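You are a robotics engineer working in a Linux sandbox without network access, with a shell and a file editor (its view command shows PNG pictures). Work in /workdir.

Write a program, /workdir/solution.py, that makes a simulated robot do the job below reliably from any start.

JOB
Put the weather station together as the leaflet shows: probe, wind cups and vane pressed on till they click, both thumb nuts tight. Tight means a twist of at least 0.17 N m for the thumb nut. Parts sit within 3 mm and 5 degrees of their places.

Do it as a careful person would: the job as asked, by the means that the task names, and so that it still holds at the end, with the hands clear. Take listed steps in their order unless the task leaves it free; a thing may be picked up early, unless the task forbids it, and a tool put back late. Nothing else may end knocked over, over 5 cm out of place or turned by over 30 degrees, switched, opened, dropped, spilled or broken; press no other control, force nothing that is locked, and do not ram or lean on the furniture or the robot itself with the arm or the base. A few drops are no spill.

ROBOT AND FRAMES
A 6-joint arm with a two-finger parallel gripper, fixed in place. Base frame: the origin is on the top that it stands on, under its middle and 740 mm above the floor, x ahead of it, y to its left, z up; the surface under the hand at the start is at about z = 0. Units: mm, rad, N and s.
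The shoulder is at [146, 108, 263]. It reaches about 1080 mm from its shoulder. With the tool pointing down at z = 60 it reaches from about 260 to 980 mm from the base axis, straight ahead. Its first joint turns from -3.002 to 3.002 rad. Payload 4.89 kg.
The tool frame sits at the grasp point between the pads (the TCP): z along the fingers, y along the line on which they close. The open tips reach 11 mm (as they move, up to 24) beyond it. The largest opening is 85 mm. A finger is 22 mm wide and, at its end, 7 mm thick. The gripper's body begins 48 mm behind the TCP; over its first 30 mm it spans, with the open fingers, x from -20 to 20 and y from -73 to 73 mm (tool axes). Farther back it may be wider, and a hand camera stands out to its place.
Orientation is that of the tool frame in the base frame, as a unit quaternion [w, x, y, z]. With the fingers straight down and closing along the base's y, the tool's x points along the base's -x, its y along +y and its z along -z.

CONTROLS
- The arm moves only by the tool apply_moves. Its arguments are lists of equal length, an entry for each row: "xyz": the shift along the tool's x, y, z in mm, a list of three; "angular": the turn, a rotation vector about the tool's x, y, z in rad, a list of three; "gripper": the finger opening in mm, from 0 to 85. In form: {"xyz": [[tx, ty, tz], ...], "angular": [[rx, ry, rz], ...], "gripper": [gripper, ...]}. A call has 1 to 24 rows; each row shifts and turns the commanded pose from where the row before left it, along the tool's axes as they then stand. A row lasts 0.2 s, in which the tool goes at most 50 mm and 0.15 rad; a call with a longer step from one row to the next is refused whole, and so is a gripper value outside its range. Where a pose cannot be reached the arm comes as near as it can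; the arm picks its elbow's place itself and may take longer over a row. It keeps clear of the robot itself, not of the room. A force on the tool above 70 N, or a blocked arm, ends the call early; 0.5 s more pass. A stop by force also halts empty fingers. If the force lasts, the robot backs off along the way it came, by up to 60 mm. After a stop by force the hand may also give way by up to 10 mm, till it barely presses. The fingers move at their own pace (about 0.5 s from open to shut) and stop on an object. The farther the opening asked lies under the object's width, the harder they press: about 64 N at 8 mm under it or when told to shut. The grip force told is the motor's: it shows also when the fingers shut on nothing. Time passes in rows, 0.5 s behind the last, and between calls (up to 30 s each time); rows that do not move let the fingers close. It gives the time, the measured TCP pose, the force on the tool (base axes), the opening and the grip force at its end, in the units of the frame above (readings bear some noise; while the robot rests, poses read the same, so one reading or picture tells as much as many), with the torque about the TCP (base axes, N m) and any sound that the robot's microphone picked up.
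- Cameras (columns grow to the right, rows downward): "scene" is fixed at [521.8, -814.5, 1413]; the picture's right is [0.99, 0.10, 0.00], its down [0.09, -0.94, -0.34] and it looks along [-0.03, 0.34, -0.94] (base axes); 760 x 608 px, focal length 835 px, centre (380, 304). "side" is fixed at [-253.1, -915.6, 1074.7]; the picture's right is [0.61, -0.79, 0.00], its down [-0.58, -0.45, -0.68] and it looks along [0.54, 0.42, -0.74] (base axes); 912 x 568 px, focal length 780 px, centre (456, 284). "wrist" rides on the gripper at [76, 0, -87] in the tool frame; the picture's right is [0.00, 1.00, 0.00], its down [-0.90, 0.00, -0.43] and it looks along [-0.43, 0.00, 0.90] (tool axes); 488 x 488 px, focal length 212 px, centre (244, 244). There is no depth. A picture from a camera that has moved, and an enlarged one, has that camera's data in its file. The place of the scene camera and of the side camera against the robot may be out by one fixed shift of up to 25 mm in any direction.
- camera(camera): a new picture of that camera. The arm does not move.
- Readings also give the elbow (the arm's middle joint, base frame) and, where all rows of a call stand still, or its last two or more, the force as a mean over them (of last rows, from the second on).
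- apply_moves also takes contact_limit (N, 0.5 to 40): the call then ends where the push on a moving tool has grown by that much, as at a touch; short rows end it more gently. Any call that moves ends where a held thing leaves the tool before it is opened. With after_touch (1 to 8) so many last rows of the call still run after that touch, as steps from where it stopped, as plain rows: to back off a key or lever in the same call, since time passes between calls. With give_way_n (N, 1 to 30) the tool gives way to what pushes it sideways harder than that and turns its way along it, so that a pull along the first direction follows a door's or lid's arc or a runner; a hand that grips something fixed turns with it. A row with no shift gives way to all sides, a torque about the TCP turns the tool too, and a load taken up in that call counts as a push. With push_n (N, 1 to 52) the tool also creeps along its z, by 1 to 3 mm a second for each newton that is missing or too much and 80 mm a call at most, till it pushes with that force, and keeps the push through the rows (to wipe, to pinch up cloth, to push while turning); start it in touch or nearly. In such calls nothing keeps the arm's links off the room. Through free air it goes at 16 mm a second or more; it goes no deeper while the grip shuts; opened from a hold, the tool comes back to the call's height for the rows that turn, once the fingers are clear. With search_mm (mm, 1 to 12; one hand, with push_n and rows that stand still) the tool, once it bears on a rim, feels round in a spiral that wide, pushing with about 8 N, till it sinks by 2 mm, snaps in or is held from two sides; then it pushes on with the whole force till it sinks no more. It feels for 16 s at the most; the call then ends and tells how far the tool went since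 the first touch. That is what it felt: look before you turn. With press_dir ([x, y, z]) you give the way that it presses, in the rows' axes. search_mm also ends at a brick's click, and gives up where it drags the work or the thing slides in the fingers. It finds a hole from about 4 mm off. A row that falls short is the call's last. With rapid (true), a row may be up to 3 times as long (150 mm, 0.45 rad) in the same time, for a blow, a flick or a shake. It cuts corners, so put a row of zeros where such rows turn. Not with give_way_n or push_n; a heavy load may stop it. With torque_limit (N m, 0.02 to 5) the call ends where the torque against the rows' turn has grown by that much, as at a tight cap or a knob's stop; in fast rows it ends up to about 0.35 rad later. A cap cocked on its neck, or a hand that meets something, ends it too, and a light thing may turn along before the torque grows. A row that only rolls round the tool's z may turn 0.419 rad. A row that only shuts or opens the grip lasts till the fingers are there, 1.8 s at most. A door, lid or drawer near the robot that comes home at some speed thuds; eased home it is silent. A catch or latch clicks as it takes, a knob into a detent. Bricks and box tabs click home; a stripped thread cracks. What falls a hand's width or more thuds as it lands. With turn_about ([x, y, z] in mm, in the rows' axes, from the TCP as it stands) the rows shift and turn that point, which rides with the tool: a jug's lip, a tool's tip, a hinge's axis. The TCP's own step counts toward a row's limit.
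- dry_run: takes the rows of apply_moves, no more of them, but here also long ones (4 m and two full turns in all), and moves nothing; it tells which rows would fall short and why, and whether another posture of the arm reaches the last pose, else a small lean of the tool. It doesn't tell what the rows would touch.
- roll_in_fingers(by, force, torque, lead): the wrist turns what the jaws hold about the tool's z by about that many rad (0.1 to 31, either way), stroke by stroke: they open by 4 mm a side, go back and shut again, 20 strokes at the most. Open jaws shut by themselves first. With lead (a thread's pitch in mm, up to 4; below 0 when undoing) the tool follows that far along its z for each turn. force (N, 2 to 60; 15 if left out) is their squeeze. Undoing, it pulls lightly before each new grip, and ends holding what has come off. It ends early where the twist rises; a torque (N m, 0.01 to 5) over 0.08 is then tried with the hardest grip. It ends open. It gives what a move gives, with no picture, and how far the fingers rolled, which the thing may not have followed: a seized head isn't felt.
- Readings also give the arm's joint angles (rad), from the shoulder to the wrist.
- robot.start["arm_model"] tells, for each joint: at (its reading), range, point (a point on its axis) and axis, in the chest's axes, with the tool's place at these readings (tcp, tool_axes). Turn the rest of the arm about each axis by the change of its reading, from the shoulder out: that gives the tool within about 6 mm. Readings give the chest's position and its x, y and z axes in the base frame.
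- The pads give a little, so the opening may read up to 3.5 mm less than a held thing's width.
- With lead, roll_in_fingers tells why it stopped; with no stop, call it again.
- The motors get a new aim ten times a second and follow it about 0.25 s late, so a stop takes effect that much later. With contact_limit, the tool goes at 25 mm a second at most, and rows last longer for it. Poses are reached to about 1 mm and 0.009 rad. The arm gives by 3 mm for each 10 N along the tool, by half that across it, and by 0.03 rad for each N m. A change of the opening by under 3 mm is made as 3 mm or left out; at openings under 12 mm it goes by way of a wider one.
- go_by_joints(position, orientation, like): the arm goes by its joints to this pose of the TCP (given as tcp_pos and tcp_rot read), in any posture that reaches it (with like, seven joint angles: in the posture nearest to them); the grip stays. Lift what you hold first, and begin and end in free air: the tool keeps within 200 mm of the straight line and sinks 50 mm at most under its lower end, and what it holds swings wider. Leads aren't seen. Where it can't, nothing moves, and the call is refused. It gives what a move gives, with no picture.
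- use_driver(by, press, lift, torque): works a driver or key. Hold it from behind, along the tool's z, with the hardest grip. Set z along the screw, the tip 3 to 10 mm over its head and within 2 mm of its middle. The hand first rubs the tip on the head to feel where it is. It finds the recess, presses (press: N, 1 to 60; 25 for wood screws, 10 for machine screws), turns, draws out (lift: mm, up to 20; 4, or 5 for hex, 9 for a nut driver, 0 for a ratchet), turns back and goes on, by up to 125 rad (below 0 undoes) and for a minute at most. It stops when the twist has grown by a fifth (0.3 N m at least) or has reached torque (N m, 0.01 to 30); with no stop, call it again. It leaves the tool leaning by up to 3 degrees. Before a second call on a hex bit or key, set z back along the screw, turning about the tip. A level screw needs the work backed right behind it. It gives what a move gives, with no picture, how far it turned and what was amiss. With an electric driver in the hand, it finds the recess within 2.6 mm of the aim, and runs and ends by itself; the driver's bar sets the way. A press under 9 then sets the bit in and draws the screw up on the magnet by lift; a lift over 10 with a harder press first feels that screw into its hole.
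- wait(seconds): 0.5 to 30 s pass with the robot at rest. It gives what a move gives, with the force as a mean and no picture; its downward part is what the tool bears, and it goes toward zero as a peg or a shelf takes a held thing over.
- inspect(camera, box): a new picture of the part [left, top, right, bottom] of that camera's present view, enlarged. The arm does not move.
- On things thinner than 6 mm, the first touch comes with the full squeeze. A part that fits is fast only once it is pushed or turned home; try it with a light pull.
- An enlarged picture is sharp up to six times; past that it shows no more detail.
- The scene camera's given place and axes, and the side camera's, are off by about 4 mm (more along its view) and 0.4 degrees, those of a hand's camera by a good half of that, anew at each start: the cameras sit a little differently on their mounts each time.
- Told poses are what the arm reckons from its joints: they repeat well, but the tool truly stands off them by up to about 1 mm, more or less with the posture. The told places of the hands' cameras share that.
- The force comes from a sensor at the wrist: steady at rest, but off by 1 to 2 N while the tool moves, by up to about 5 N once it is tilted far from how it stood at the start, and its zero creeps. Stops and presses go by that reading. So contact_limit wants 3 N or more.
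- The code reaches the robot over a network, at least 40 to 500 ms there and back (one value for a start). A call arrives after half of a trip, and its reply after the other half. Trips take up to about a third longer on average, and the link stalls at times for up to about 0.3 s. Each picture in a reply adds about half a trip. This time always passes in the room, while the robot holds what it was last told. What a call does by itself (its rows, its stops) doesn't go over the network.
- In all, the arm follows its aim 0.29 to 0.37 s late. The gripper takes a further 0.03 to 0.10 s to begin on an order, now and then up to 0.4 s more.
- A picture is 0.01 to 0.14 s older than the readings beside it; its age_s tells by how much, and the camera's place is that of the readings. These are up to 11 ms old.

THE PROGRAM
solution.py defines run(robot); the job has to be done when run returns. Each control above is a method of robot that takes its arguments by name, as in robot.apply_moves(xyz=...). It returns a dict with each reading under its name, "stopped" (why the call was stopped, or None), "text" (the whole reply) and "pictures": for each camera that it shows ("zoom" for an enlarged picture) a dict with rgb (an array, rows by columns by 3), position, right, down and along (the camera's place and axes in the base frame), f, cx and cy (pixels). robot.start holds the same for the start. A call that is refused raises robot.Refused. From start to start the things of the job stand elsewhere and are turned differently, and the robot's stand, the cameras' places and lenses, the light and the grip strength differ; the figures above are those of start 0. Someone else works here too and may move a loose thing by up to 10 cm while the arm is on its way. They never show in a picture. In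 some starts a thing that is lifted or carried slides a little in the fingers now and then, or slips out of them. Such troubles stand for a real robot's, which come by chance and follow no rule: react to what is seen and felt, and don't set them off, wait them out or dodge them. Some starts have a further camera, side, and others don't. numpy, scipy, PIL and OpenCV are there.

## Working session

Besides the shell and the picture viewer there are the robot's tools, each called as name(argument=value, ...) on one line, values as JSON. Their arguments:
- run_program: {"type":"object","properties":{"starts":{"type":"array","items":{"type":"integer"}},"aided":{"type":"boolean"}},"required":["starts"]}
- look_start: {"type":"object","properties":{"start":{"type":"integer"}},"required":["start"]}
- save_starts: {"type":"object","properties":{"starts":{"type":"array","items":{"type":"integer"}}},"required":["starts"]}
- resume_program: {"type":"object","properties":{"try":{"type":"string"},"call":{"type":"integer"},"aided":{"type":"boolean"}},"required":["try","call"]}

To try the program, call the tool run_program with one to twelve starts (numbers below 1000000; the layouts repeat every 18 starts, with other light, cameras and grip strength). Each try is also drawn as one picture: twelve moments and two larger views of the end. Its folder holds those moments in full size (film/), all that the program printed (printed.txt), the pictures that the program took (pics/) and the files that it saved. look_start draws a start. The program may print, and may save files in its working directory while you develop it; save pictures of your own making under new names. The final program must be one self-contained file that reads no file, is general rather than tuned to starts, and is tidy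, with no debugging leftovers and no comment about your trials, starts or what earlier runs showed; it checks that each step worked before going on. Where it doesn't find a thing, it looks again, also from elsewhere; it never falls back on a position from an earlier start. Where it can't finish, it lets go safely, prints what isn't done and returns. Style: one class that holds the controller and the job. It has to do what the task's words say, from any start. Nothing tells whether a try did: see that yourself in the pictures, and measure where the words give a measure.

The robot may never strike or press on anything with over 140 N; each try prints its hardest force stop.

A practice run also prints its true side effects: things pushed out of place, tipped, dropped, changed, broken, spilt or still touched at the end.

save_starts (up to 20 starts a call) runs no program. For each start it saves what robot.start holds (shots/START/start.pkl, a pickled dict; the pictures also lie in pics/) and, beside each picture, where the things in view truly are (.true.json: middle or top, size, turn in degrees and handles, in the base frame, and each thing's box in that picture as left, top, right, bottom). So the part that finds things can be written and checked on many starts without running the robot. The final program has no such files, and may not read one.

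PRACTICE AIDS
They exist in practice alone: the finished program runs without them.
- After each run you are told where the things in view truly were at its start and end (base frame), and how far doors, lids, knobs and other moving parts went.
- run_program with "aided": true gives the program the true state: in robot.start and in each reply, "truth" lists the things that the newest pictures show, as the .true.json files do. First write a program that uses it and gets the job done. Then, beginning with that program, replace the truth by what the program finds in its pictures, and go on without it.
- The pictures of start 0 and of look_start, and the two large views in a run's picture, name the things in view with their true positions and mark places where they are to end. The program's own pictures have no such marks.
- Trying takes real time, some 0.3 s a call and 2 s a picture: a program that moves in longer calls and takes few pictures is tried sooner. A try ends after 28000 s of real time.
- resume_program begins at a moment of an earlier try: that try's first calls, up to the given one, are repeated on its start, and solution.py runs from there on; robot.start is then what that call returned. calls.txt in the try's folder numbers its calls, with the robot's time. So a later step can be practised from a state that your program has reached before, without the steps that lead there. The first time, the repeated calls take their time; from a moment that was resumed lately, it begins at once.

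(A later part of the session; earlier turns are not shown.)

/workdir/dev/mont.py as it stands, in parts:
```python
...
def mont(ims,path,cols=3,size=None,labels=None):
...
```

View /workdir/dev/view/b.png

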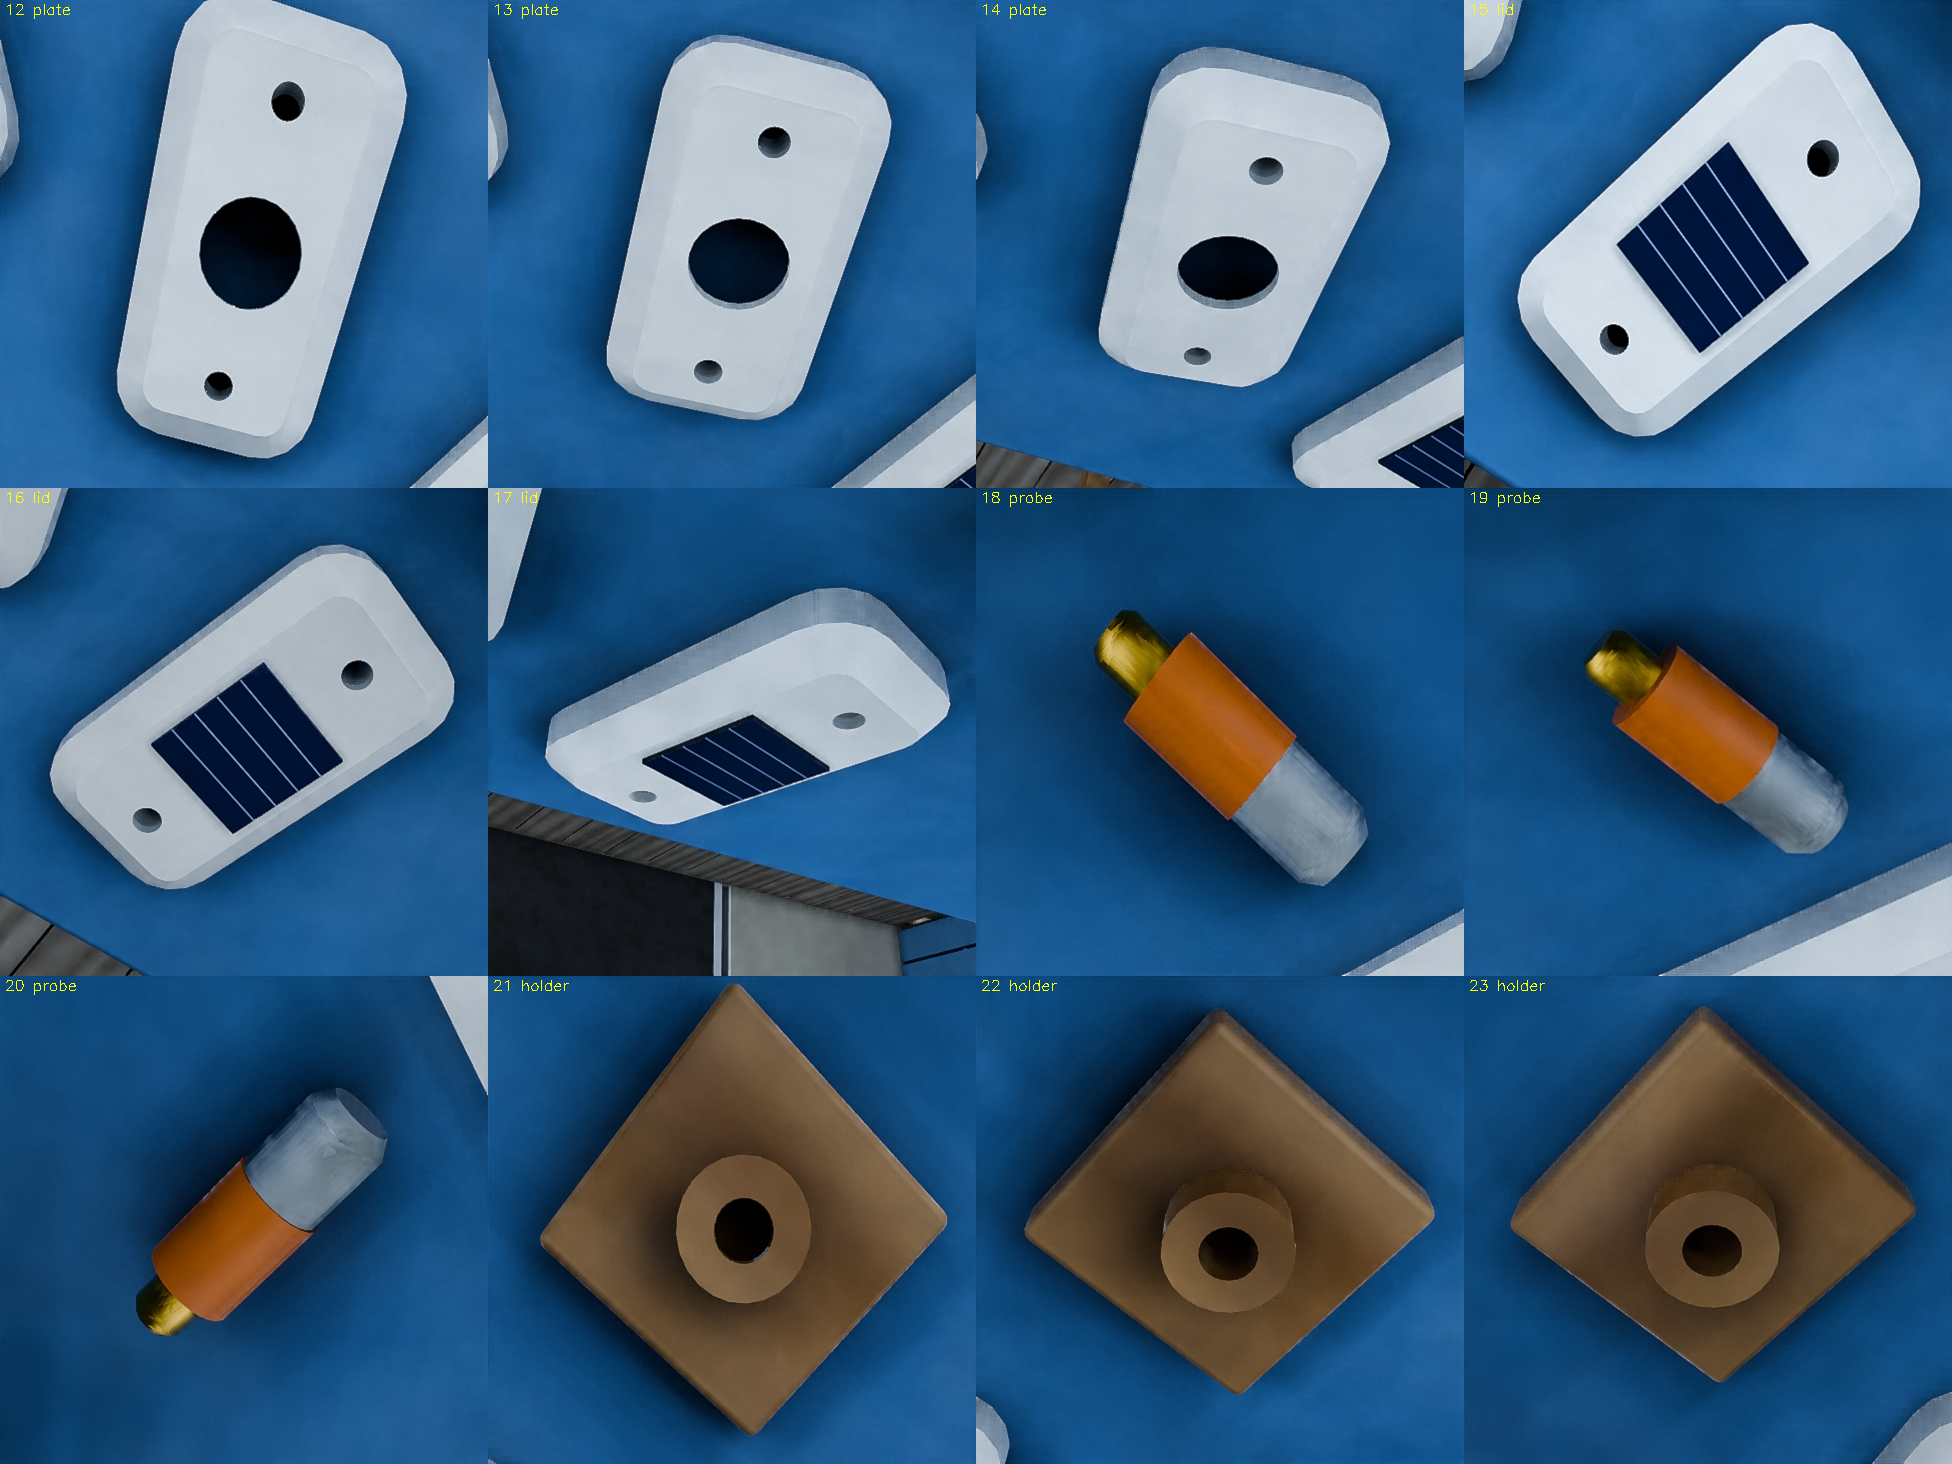

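View /workdir/dev/view/a.png

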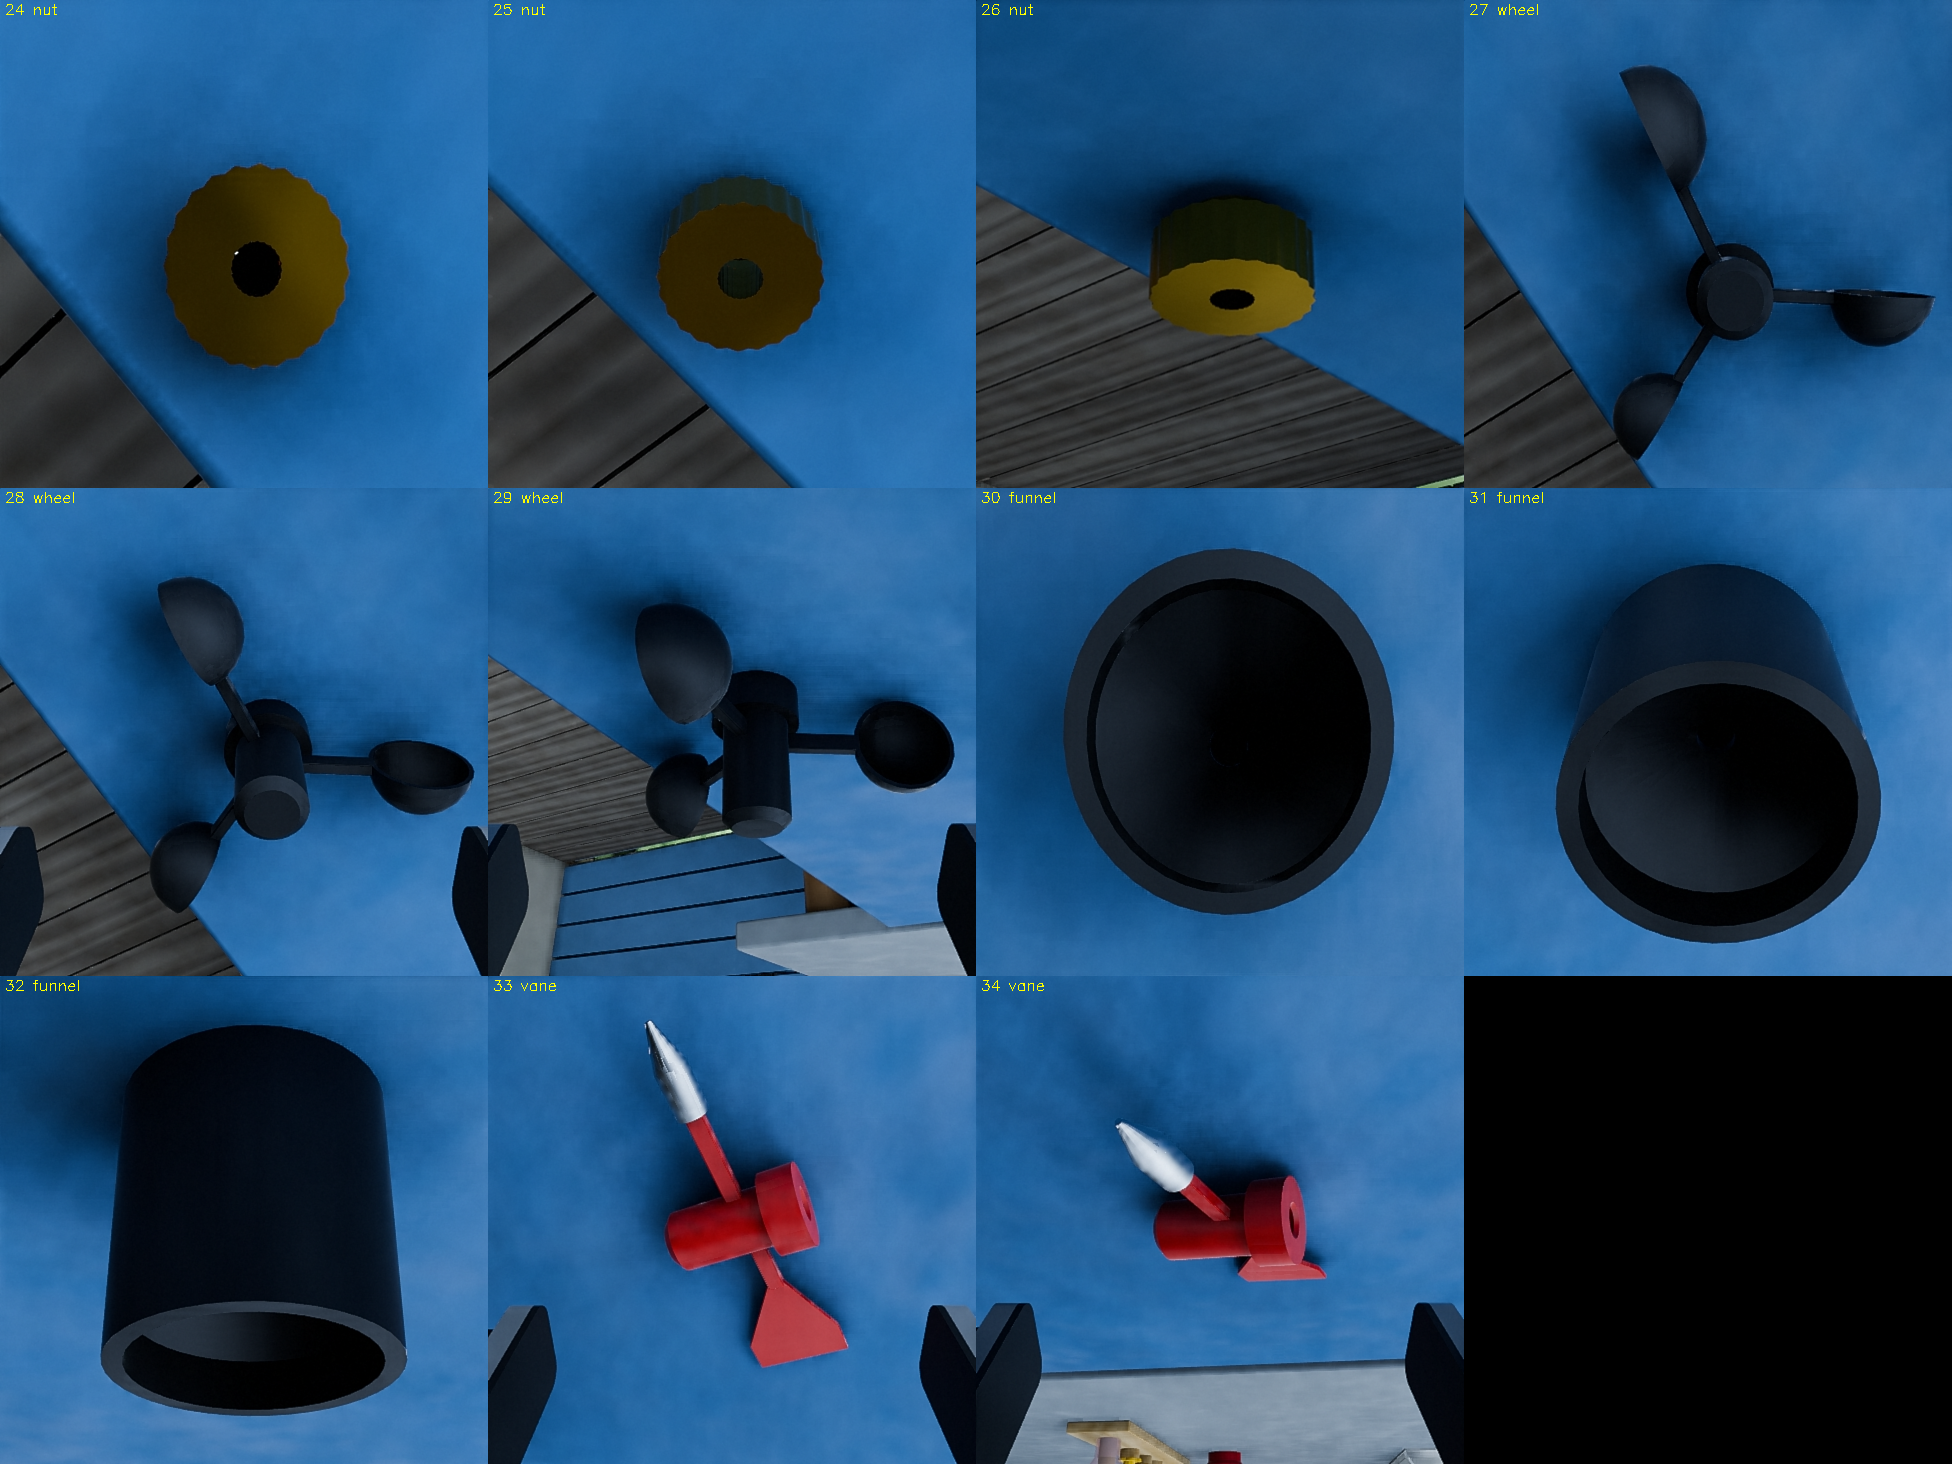

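```bash
cd /workdir; cat > dev/tri.py <<'EOF'
import pickle,numpy as np,sys
from scipy.optimize import least_squares
from scipy.spatial.transform import Rotation as Rot
L=pickle.load(open('/workdir/runs/004_start0/log.pkl','rb'))
def cam(i,c):
    p=L[i]; A=np.array([p['right'],p['down'],p['along']]).T
    return p['position']+A@c[:3], A@Rot.from_rotvec(c[3:]).as_matrix()
def proj(i,P,c):
    C,A=cam(i,c); v=A.T@(P-C); p=L[i]
    return np.array([p['cx']+p['f']*v[0]/v[2],p['cy']+p['f']*v[1]/v[2]])
def m(i,x,y):
    k=i%12; return (i,x-488*(k%4),y-488*(k//4))
obs={'sock':[m(0,250,232),m(1,746,242),m(2,1216,235),m(3,1703,247),m(7,1718,692)],
'rodm':[m(0,87,291),m(1,690,147),m(2,1161,437),m(3,1833,392),m(7,1720,895)],
'rodp':[m(0,414,291),m(1,805,443),m(2,1277,135),m(3,1559,228),m(7,1717,933)],
'rodfoot':[m(0,132,221),m(7,1719,613)],
'disc':[m(4,233,743),m(9,748,1303)],'vpin':[m(5,718,765),m(10,1239,1397)],'spin':[m(6,1246,763),m(11,1694,1396)],
'vpost':[m(5,718,744),m(10,1238,1333)],'spost':[m(6,1244,743),m(11,1694,1332)],
'pc':[m(12,250,253),m(13,739,264),m(14,1228,272)],'p1':[m(12,288,101),m(13,774,142),m(14,1266,170)],'p2':[m(12,218,386),m(13,708,372),m(14,1197,356)],
'l1':[m(15,1823,158),m(16,357,675),m(17,849,720)],'l2':[m(15,1614,339),m(16,147,820),m(17,642,796)],
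's1':[m(15,1729,143),m(16,264,663),m(17,752,716)],'s2':[m(15,1809,263),m(16,342,762),m(17,829,769)],'s3':[m(15,1700,352),m(16,233,833),m(17,724,806)],'s4':[m(15,1617,244),m(16,151,745),m(17,642,761)],
'hold':[m(21,744,1230),m(22,1228,1253),m(23,1712,1250)],'nut':[m(24,256,268),m(25,740,278),m(26,1232,299)],
'wheel':[m(27,1735,301),m(28,271,813),m(29,757,829)],'funnel':[m(30,1229,735),m(31,1718,808),m(32,254,1362)],
'nose':[m(33,649,1021),m(34,1118,1125)],'vhole':[m(33,807,1203),m(34,1294,1220)],'fin1':[m(33,848,1347),m(34,1327,1277)],'fin2':[m(33,762,1367),m(34,1249,1281)],'fin3':[m(33,751,1347),m(34,1238,1274)]}
names=list(obs)
def tri(o,c):
    M=np.zeros((3,3));b=np.zeros(3)
    for i,u,v in o:
        C,A=cam(i,c);p=L[i];d=A@np.array([(u-p['cx'])/p['f'],(v-p['cy'])/p['f'],1]);d/=np.linalg.norm(d)
        N=np.eye(3)-np.outer(d,d);M+=N;b+=N@C
    return np.linalg.solve(M,b)
def res(c):
    r=[]
    for n in names:
        P=tri(obs[n],c)
        for i,u,v in obs[n]: r+=list((proj(i,P,c)-(u,v))*200/L[i]['f'])
    return np.r_[r,c[:3]/20,c[3:]/.04]
s=least_squares(res,np.zeros(6),loss='soft_l1',f_scale=.2,x_scale=[1,1,1,.002,.002,.002]);c=s.x
if __name__=='__main__':
  print(c.round(4),np.std(s.fun))
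  for n in names:
    P=tri(obs[n],c);print(n,P.round(2),[np.round((proj(i,P,c)-(u,v))*200/L[i]['f'],2).tolist() for i,u,v in obs[n]])
EOF
python3 dev/tri.py
```

```text
[-5.373e-01  2.456e-01 -3.863e+00  4.600e-03  2.000e-03 -2.000e-03] 0.1879988526043511
sock [ 461.06 -249.36   65.63] [[-0.1, -0.41], [-0.1, -0.27], [0.32, -0.01], [-0.22, -0.01], [-0.17, 0.13]]
rodm [ 460.96 -281.21  131.96] [[0.11, 0.29], [-0.2, -0.36], [0.11, -0.2], [-0.18, 0.23], [0.07, 0.0]]
rodp [ 460.88 -217.59  131.72] [[-0.37, -0.18], [-0.37, 0.01], [0.2, 0.01], [-0.59, 0.12], [0.03, 0.01]]
rodfoot [ 460.53 -281.49   56.73] [[0.08, 0.43], [0.42, -0.08]]
disc [ 546.13 -249.12   76.47] [[0.16, 0.01], [0.14, 0.01]]
vpin [ 655.92 -249.37  107.73] [[0.16, -0.0], [0.15, 0.0]]
spin [ 351.   -249.64  107.26] [[-0.1, -0.0], [-0.08, 0.0]]
vpost [ 655.89 -249.06   95.78] [[0.28, -0.0], [0.25, 0.0]]
spost [ 350.98 -249.39   95.38] [[0.01, 0.0], [0.01, -0.0]]
pc [ 239.3  -332.78   16.19] [[0.3, 0.0], [-0.08, -0.02], [-0.2, 0.02]]
p1 [ 231.97 -301.84   16.37] [[0.14, -0.05], [0.01, 0.05], [-0.15, -0.03]]
p2 [ 246.91 -364.39   16.14] [[0.22, -0.02], [-0.07, 0.04], [-0.14, -0.02]]
l1 [ 347.22 -338.99   16.78] [[-0.15, 0.05], [0.21, -0.02], [-0.06, -0.0]]
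l2 [ 330.78 -400.91   16.78] [[-0.03, -0.03], [0.04, 0.06], [0.01, -0.04]]
s1 [ 328.14 -349.66   17.51] [[-0.17, -0.06], [0.07, 0.09], [0.11, -0.05]]
s2 [ 358.78 -357.92   17.72] [[-0.23, 0.11], [0.25, -0.1], [-0.02, 0.04]]
s3 [ 349.98 -390.1    18.27] [[-0.01, -0.12], [0.17, 0.19], [-0.13, -0.1]]
s4 [ 319.45 -382.23   17.78] [[-0.05, 0.05], [0.17, -0.04], [-0.11, 0.02]]
hold [ 250.99 -209.91   23.07] [[0.13, 0.27], [-0.1, -0.05], [-0.21, 0.02]]
nut [ 576.18 -433.83   14.8 ] [[0.13, -0.03], [-0.03, 0.05], [-0.04, -0.02]]
wheel [ 770.21 -391.9    51.29] [[0.14, -0.29], [0.14, 0.38], [-0.22, -0.19]]
funnel [ 811.23 -249.55   61.35] [[0.01, 0.55], [0.07, -0.68], [-0.1, 0.34]]
nose [ 837.34 -132.1    27.27] [[-0.43, -0.09], [0.55, -0.04]]
vhole [902.57 -91.74  18.36] [[-0.54, 0.01], [0.58, 0.01]]
fin1 [974.8  -78.12   7.49] [[-0.01, 0.0], [0.04, -0.01]]
fin2 [ 984.16 -114.66    3.13] [[0.08, 0.0], [-0.05, -0.02]]
fin3 [ 971.19 -118.3     5.15] [[-0.18, 0.0], [0.19, -0.01]]
```

```bash
cd /workdir; mkdir -p dev/src; cat > dev/src/10_geom.py <<'EOF'
"""Assembles the weather station: probe, louver plates, lid, thumb nuts, funnel, cups and vane.

Parts are found by colour and outline, measured by fitting their edges in enlarged pictures of
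the hand camera, measured again in the fingers, and set in place by touch.
Lengths are in mm, angles in rad, forces in N; poses are 4 x 4 matrices.
"""
from itertools import product
from types import SimpleNamespace

import cv2
import numpy as np
from scipy.spatial.transform import Rotation

PI = np.pi
X, Y, Z = np.eye(3)


# ---------------------------------------------------------------- poses

def pose(at=(0, 0, 0), turn=(0, 0, 0)):
    """The pose with this place and this rotation vector."""
    out = np.eye(4)
    out[:3, :3] = cv2.Rodrigues(np.array(turn, float))[0]
    out[:3, 3] = at
    return out


def spin(axis, angle):
    return pose(turn=axis * angle)


def inverse(frame):
    out = np.eye(4)
    out[:3, :3] = frame[:3, :3].T
    out[:3, 3] = -frame[:3, :3].T @ frame[:3, 3]
    return out


def carry(frame, points):
    return np.asarray(points, float) @ frame[:3, :3].T + frame[:3, 3]


def turn_of(frame):
    return Rotation.from_matrix(frame[:3, :3]).as_rotvec()


def yaw_of(frame):
    return np.arctan2(frame[1, 0], frame[0, 0])


def lean_of(frame):
    """The angle between a frame's z and the vertical."""
    return np.arccos(np.clip(frame[2, 2], -1, 1))


def wrap(angle, period=2 * PI):
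    return (angle + period / 2) % period - period / 2


def norm(vector):
    return np.linalg.norm(vector, axis=-1)


def unit(vector):
    return vector / np.maximum(norm(vector), 1e-9)[..., None]


def apart(a, b):
    return norm(a[:3, 3] - b[:3, 3])


def at_height(frame, height):
    return pose(Z * (height - frame[2, 3])) @ frame


def between(a, b, share):
    out = a @ pose(turn=share * turn_of(inverse(a) @ b))
    out[:3, 3] = a[:3, 3] + share * (b[:3, 3] - a[:3, 3])
    return out


# ---------------------------------------------------------------- shapes

def solid(z, r, half=(0, 0), at=(0, 0, 0), turn=(0, 0, 0), low=None, top=None, side=None):
    """A cone, cylinder or rounded box: the rectangle `half`, widened by r, between the heights z.

    low, top and side mark its lower rim, upper rim and flanks as edges to be looked for:
    -1 darker inside than outside, 1 lighter inside, 0 any change of colour.
    """
    return SimpleNamespace(z=np.broadcast_to(z, 2).astype(float), r=np.broadcast_to(r, 2).astype(float),
                           half=np.array(half, float), frame=pose(at, turn), low=low, top=top, side=side)


def rim(body, end, count=48):
    """Points, tangents and outward directions round one end of a solid, in the solid's frame."""
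    angle = (np.arange(count) + .5) * 2 * PI / count
    out = np.c_[np.cos(angle), np.sin(angle), 0 * angle]
    corner = np.r_[body.half, 0]
    points = np.sign(out) * corner + body.r[end] * out
    if body.half.any():
        share = np.linspace(-.95, .95, count // 3)[:, None]
        points, out = [points[1::3]], [out[1::3]]
        for way, along in ((X, Y), (-X, Y), (Y, X), (-Y, X)):
            points.append(way * (corner + body.r[end]) + share * along * corner)
            out.append(way + 0 * share)
        points, out = np.vstack(points), np.vstack(out)
    return points + Z * body.z[end], np.cross(Z, out), out


def flanks(body, eye):
    """Points, tangents and outward directions on the two outlines of a cone seen from the eye."""
    slope = (body.r[1] - body.r[0]) / (body.z[1] - body.z[0])
    radius = body.r[0] + slope * (eye[2] - body.z[0])
    spread = np.arccos(np.clip(radius / max(norm(eye[:2]), 1e-6), -1, 1))
    share = np.tile(np.linspace(.08, .92, 10), 2)[:, None]
    angle = np.arctan2(eye[1], eye[0]) + np.repeat([spread, -spread], 10)
    out = np.c_[np.cos(angle), np.sin(angle), 0 * angle]
    points = out * (body.r[0] + share * np.ptp(body.z) * slope) + Z * (body.z[0] + share * np.ptp(body.z))
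    return points, unit(Z + slope * out), out


def depth_in(body, points):
    """Roughly how far points lie inside a solid; below zero they are outside."""
    local = carry(inverse(body.frame), points)
    over = np.abs(local[..., :2]) - body.half
    across = norm(np.maximum(over, 0)) + np.minimum(over.max(-1), 0) - np.interp(local[..., 2], body.z, body.r)
    along = np.maximum(body.z[0] - local[..., 2], local[..., 2] - body.z[1])
    return -np.hypot(np.maximum(across, 0), np.maximum(along, 0)) - np.minimum(np.maximum(across, along), 0)


def placed(frame, solids):
    return [SimpleNamespace(**{**vars(body), "frame": frame @ body.frame}) for body in solids]


def edges_of(solids, eye):
    """The marked edges as rows of point, tangent, outward direction and tone."""
    rows = []
    for body in solids:
        found = [(rim(body, end), tone) for end, tone in enumerate((body.low, body.top)) if tone is not None]
        if body.side is not None:
            found.append((flanks(body, carry(inverse(body.frame), eye)), body.side))
        turn = body.frame[:3, :3].T
        rows += [np.c_[carry(body.frame, p), t @ turn, o @ turn, np.full(len(p), tone)] for (p, t, o), tone in found]
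    return np.vstack(rows)


def in_sight(points, eye, solids, margin=0.):
    """Which points no solid hides from the eye."""
    steps = np.r_[.6, 1.2, 2, 3, np.arange(4.5, 40, 2), np.arange(40, 130, 4)]
    rays = points[:, None] + unit(eye - points)[:, None] * steps[:, None]
    seen = np.ones(len(points), bool)
    for body in solids:
        if np.ptp(body.z) > 0:
            middle = carry(body.frame, Z * body.z.mean())
            size = np.hypot(norm(body.half) + body.r.max(), np.ptp(body.z) / 2) + margin
            near = seen & (norm(np.cross(middle - points, unit(eye - points))) < size)
            seen[near] = depth_in(body, rays[near]).max(1, initial=-99) < .05 - margin
    return seen
EOF
cat > dev/src/30_vision.py <<'EOF'


# ---------------------------------------------------------------- pictures and edges

def make_view(picture, fix=np.eye(4)):
    """A picture with its camera; `fix` is the camera's true pose in its told frame."""
    told = pose(picture["position"], Rotation.from_matrix(
        np.array([picture["right"], picture["down"], picture["along"]]).T).as_rotvec())
    return SimpleNamespace(rgb=np.ascontiguousarray(picture["rgb"][..., :3]), told=told, frame=told @ fix,
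                           f=picture["f"], centre=np.array([picture["cx"], picture["cy"]]) - .5,
                           hiders=[], slopes={})


def project(view, points, frame=None):
    local = carry(inverse(view.frame if frame is None else frame), points)
    return view.centre + view.f * local[..., :2] / np.maximum(local[..., 2:], 1)


def back_project(view, pixels, height):
    """Where the rays through these pixels meet the level plane at this height."""
    flat = (np.asarray(pixels, float) - view.centre) / view.f
    rays = np.concatenate([flat, np.ones(flat.shape[:-1] + (1,))], -1) @ view.frame[:3, :3].T
    return view.frame[:3, 3] + rays * (height - view.frame[2, 3]) / np.minimum(rays[..., 2:], -1e-3)


def in_picture(view, pixels, border=2):
    return ((pixels >= border) & (pixels < np.array(view.rgb.shape[1::-1]) - border - 1)).all(-1)


def edge_strength(view, pixels, normals, tones, blur):
    """The step of colour across the normals at these pixels (rows: edges, columns: trial places)."""
    if blur not in view.slopes:
        image = cv2.GaussianBlur(np.sqrt(view.rgb.astype(np.float32) + 6) * 16, (0, 0), blur)
        view.slopes[blur] = [cv2.Sobel(image, cv2.CV_32F, dx, 1 - dx, ksize=1) * 1.25 * blur for dx in (1, 0)]
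    maps = pixels.astype(np.float32)
    normals = normals.astype(np.float32)
    step = sum(cv2.remap(slope, maps, None, cv2.INTER_LINEAR) * normals[..., i, None]
               for i, slope in enumerate(view.slopes[blur]))
    signed = np.maximum(-tones[:, None] * step.mean(-1), 0)
    return np.where(tones[:, None] == 0, np.sqrt((step ** 2).mean(-1)), signed)


def visible_edges(view, solids, frame):
    """The edge samples of a shape that the view shows, with their pixels and normals there."""
    eye = carry(inverse(frame), view.frame[:3, 3])
    rows = edges_of(solids, eye)
    index = np.flatnonzero(in_picture(view, project(view, carry(frame, rows[:, :3])), 4))
    index = index[in_sight(rows[index, :3], eye, solids)]
    index = index[in_sight(carry(frame, rows[index, :3]), view.frame[:3, 3], view.hiders, 1.)]
    rows = rows[index]
    pixels, ahead, outward = (project(view, carry(frame, rows[:, :3] + .2 * shift))
                              for shift in (0, rows[:, 3:6], rows[:, 6:9]))
    normals = unit((ahead - pixels)[:, ::-1] * (1, -1))
    normals *= np.where((normals * (outward - pixels)).sum(1) < 0, -1, 1)[:, None]
    scale = view.f / norm(rows[:, :3] - eye)
    return SimpleNamespace(points=rows[:, :3], tones=rows[:, 9], pixels=pixels, normals=normals, scale=scale,
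                           index=index, eye=eye)


def match_edges(view, solids, frame, reach):
    """Moves each visible edge sample to the best colour step within `reach` mm across it."""
    seen = visible_edges(view, solids, frame)
    seen.weight = np.zeros(len(seen.points))
    if len(seen.points):
        span = max(3, int(reach * np.median(seen.scale) + 1.5))
        offsets = np.arange(-span, span + 1.)
        trial = seen.pixels[:, None] + seen.normals[:, None] * offsets[:, None]
        step = edge_strength(view, trial, seen.normals[:, None], seen.tones, 1.2)
        peak = (step[:, 1:-1] >= step[:, :-2]) & (step[:, 1:-1] > step[:, 2:])
        merit = peak * np.sqrt(step[:, 1:-1]) * np.exp(-.6 * (offsets[1:-1] / span) ** 2)
        best, row = merit.argmax(1) + 1, np.arange(len(step))
        left, middle, right = step[row, best - 1], step[row, best], step[row, best + 1]
        shift = offsets[best] + np.clip(.5 * (left - right) / np.minimum(left - 2 * middle + right, -1e-6), -1, 1)
        seen.pixels = seen.pixels + seen.normals * shift[:, None]
        seen.weight = peak[row, best - 1] * np.clip((middle - 3) / 22, 0, 1)
    return seen


def fit_edges(views, solids, locate, spread, reaches=(2.5, 1.5, .8, .5)):
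    """Fits parameters, zero at first and good to `spread`, to the edges in the views.

    locate(parameters, view) gives the poses of the shape and of the camera. Returns the parameters,
    the share of the visible edges that were found in place, and the parameters' standard errors.
    """
    spread = np.array(spread, float)
    guess, share, error = np.zeros(len(spread)), 0., spread
    for reach in reaches:
        matches = []
        for view in views:
            frame, view.frame = locate(guess * spread, view)
            matches.append(match_edges(view, solids, frame, reach))
        weight = np.concatenate([seen.weight for seen in matches])
        if (weight > 0).sum() < 12:
            return guess * spread, 0., spread

        def misses(values):
            out = []
            for each, seen in zip(views, matches):
                shape, camera = locate(values * spread, each)
                off = project(each, carry(shape, seen.points), camera) - seen.pixels
                out.append((off * seen.normals).sum(1) / seen.scale)
            return np.concatenate(out)

        miss = misses(guess)
        slope = np.array([misses(guess + 1e-3 * way) - miss for way in np.eye(len(guess))]).T * 1e3
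        step = np.zeros(len(guess))
        for width in reach * np.array([1, .6, .4, .3, .25, .25]):
            trust = weight / (1 + ((miss + slope @ step) / width) ** 2) ** 2 / .3 ** 2
            matrix = slope.T @ (trust[:, None] * slope) + np.eye(len(guess))
            step = -np.linalg.solve(matrix, slope.T @ (trust * miss) + guess)
        guess = guess + step
        slack = np.maximum(.3, 1 / np.concatenate([seen.scale for seen in matches]))
        share = np.mean((weight > .1) & (np.abs(miss + slope @ step) < slack))
        error = np.sqrt(np.diag(np.linalg.inv(matrix))) * spread
    return guess * spread, share, error
EOF
cat > dev/dims.py <<'EOF'
import sys,pickle
exec(open('/workdir/dev/src/10_geom.py').read()); exec(open('/workdir/dev/src/30_vision.py').read())
sys.path.insert(0,'/workdir/dev'); from mont import mont
from scipy.optimize import least_squares
def overlay(view,solids,frame,reach=.5):
    im=view.rgb.copy(); s=visible_edges(view,solids,frame); m=match_edges(view,solids,frame,reach)
    for p,q,w,sc in zip(s.pixels,m.pixels,m.weight,m.scale):
        ok=w>.1 and norm(p-q)/sc<max(.3,1/sc)
        cv2.circle(im,tuple((p*8).astype(int)),10,(0,255,0) if ok else (255,0,255),-1,cv2.LINE_AA,3)
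    return im
def dimfit(pics,make,dims,P0,fix0,freecam=False,freepose=(0,1,2,5),reaches=(3,2,1.2,.8,.5,.4),pervw=.15,hiders=None):
    names=list(dims); views=[make_view(p,fix0) for p in pics]; nv=len(views)
    x=np.zeros(12+len(names)+3*nv)
    sig=np.r_[[5 if i in freepose else 1e-4 for i in range(3)],[.2 if i in freepose else 1e-6 for i in range(3,6)],([2]*3+[.004]*3 if freecam else [1e-4]*3+[1e-7]*3),[3]*len(names),[pervw]*(3*nv)]
    def un(x):
        v=x*sig; d=SimpleNamespace(**{n:dims[n]+v[12+i] for i,n in enumerate(names)})
        return P0@pose(v[:3],v[3:6]),fix0@pose(v[6:9],v[9:12]),d,v[12+len(names):].reshape(-1,3)
    for reach in reaches:
        F,fix,d,sh=un(x); S=make(d); ms=[]
        for v,s_ in zip(views,sh): v.frame=pose(s_)@v.told@fix; ms.append(match_edges(v,S,F,reach))
        def res(x):
            F,fix,d,sh=un(x); S=make(d); r=[]
            for v,m,s_ in zip(views,ms,sh):
                P=edges_of(S,m.eye)[m.index,:3]
                r.append(((project(v,carry(F,P),pose(s_)@v.told@fix)-m.pixels)*m.normals).sum(1)/m.scale)
            return np.concatenate(r)
        w=np.concatenate([m.weight for m in ms]); r=res(x)
        J=np.array([res(x+1e-3*e)-r for e in np.eye(len(x))]).T*1e3; st=0*x
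        for wd in reach*np.array([1,.6,.4,.3,.25,.25]):
            t=w/(1+((r+J@st)/wd)**2)**2/.2**2; H=J.T@(t[:,None]*J)+np.eye(len(x)); st=-np.linalg.solve(H,J.T@(t*r)+x)
        x=x+st
    F,fix,d,sh=un(x); e=np.sqrt(np.diag(np.linalg.inv(H)))*sig
    print('pose',F[:3,3].round(2),turn_of(F).round(4),'fix',fix[:3,3].round(2),turn_of(fix).round(4),'inl',np.mean((w>.1)&(abs(r+J@st)<.2)).round(2),'shift',np.abs(sh).max().round(2))
    print(' '.join(f"{n}={getattr(d,n):.2f}({e[12+i]:.2f})" for i,n in enumerate(names)))
    for v,s_ in zip(views,sh): v.frame=pose(s_)@v.told@fix
    return F,fix,d,[overlay(v,make(d),F) for v in views]
EOF
cat > dev/d1.py <<'EOF'
exec(open('/workdir/dev/dims.py').read())
L=pickle.load(open('/workdir/runs/004_start0/log.pkl','rb'))
fix0=pose([-.54,.25,-3.86],[.0046,.002,-.002])
def station(d):
    S=[solid((0,d.fz),2,(d.fx-2,d.fy-2),(42.5,0,0),top=0),
       solid((d.bz0,d.bz-1),d.br,(d.bx-d.br,d.by-d.br),(42.5,0,0),top=1,low=0),
       solid((52,d.pz-.5),d.pr,(d.px-d.pr,d.py-d.pr),top=1),
       solid((d.pz,d.sz),d.sr,low=-1,top=-1,side=-1),solid(d.sz,d.sh,top=-1),
       solid((52,d.rz0),d.rr0,at=(d.rx,0,0),top=0,side=0),solid((66,d.rz1),d.rr1,at=(d.rx,0,0),side=0),solid((d.rz1,d.rz2),(d.rr1,d.rr2),at=(d.rx,0,0),top=1),solid(d.dz,d.dr,at=(d.rx,0,0),top=-1)]
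    for y in(-d.ry,d.ry): S+=[solid((56,117),d.rodr,at=(0,y,0),side=0),solid((117,d.rodz-1),2.9,at=(0,y,0)),solid((d.rodz-1,d.rodz),(2.9,d.rodt),at=(0,y,0),top=0)]
    for x,r,t in((d.sx,d.spr,d.spt),(d.vx,d.vpr,d.vpt)):
        S+=[solid((52,d.cz),(d.cr0,d.cr1),at=(x,0,0),top=0,side=0),solid((95,d.pinz-1),r,at=(x,0,0),side=0),solid((d.pinz-1,d.pinz),(r,t),at=(x,0,0),top=0)]
    return S
D=dict(fz=8,fx=125,fy=50,bz0=30,bz=52,br=3,bx=177.5,by=22,pz=56,pr=6,px=20,py=43,sz=65,sr=9,sh=5,rz0=66,rr0=29,rx=85,rr1=25,rz1=74,rz2=76,rr2=23,dz=76,dr=12,ry=32,rodr=3,rodz=131,rodt=2,sx=-110,vx=195,spr=3,spt=2,vpr=4.5,vpt=3.5,cz=95,cr0=14,cr1=10,pinz=107)
F,fix,d,ims=dimfit([L[i] for i in range(12)],station,D,pose([461,-249.4,.6]),fix0,True,freepose=(0,1,5),reaches=(2,1.5,1.2,.8,.5,.4))
pickle.dump(fix,open('/workdir/dev/fix0.pkl','wb'))
mont([ims[i] for i in(0,1,4,5,7,8,9,11)],'/workdir/dev/view/a.png',4)
EOF
time python3 dev/d1.py
```

```text
pose [ 461.02 -249.42    0.6 ] [ 0.     -0.      0.0009] fix [-0.53 -0.06 -4.39] [ 0.0018  0.0018 -0.0003] inl 0.69 shift 0.34
fz=11.33(0.22) fx=127.12(0.16) fy=49.94(0.04) bz0=29.53(0.20) bz=50.76(0.20) br=2.87(0.28) bx=177.33(0.09) by=21.90(0.05) pz=56.74(0.19) pr=6.40(0.12) px=19.06(0.03) py=42.02(0.03) sz=66.60(0.20) sr=8.89(0.01) sh=5.90(0.02) rz0=64.59(0.20) rr0=29.14(0.03) rx=85.09(0.06) rr1=24.46(0.04) rz1=74.00(3.00) rz2=76.61(0.20) rr2=22.46(0.04) dz=76.71(0.20) dr=11.90(0.03) ry=32.01(0.03) rodr=2.93(0.03) rodz=132.28(0.21) rodt=1.98(0.01) sx=-109.99(0.07) vx=194.97(0.08) spr=3.00(0.05) spt=1.94(0.03) vpr=4.48(0.04) vpt=3.46(0.03) cz=95.81(0.20) cr0=13.90(0.05) cr1=10.07(0.03) pinz=107.92(0.20)
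real	0m15.563s
user	0m16.027s
sys	0m0.259s
```

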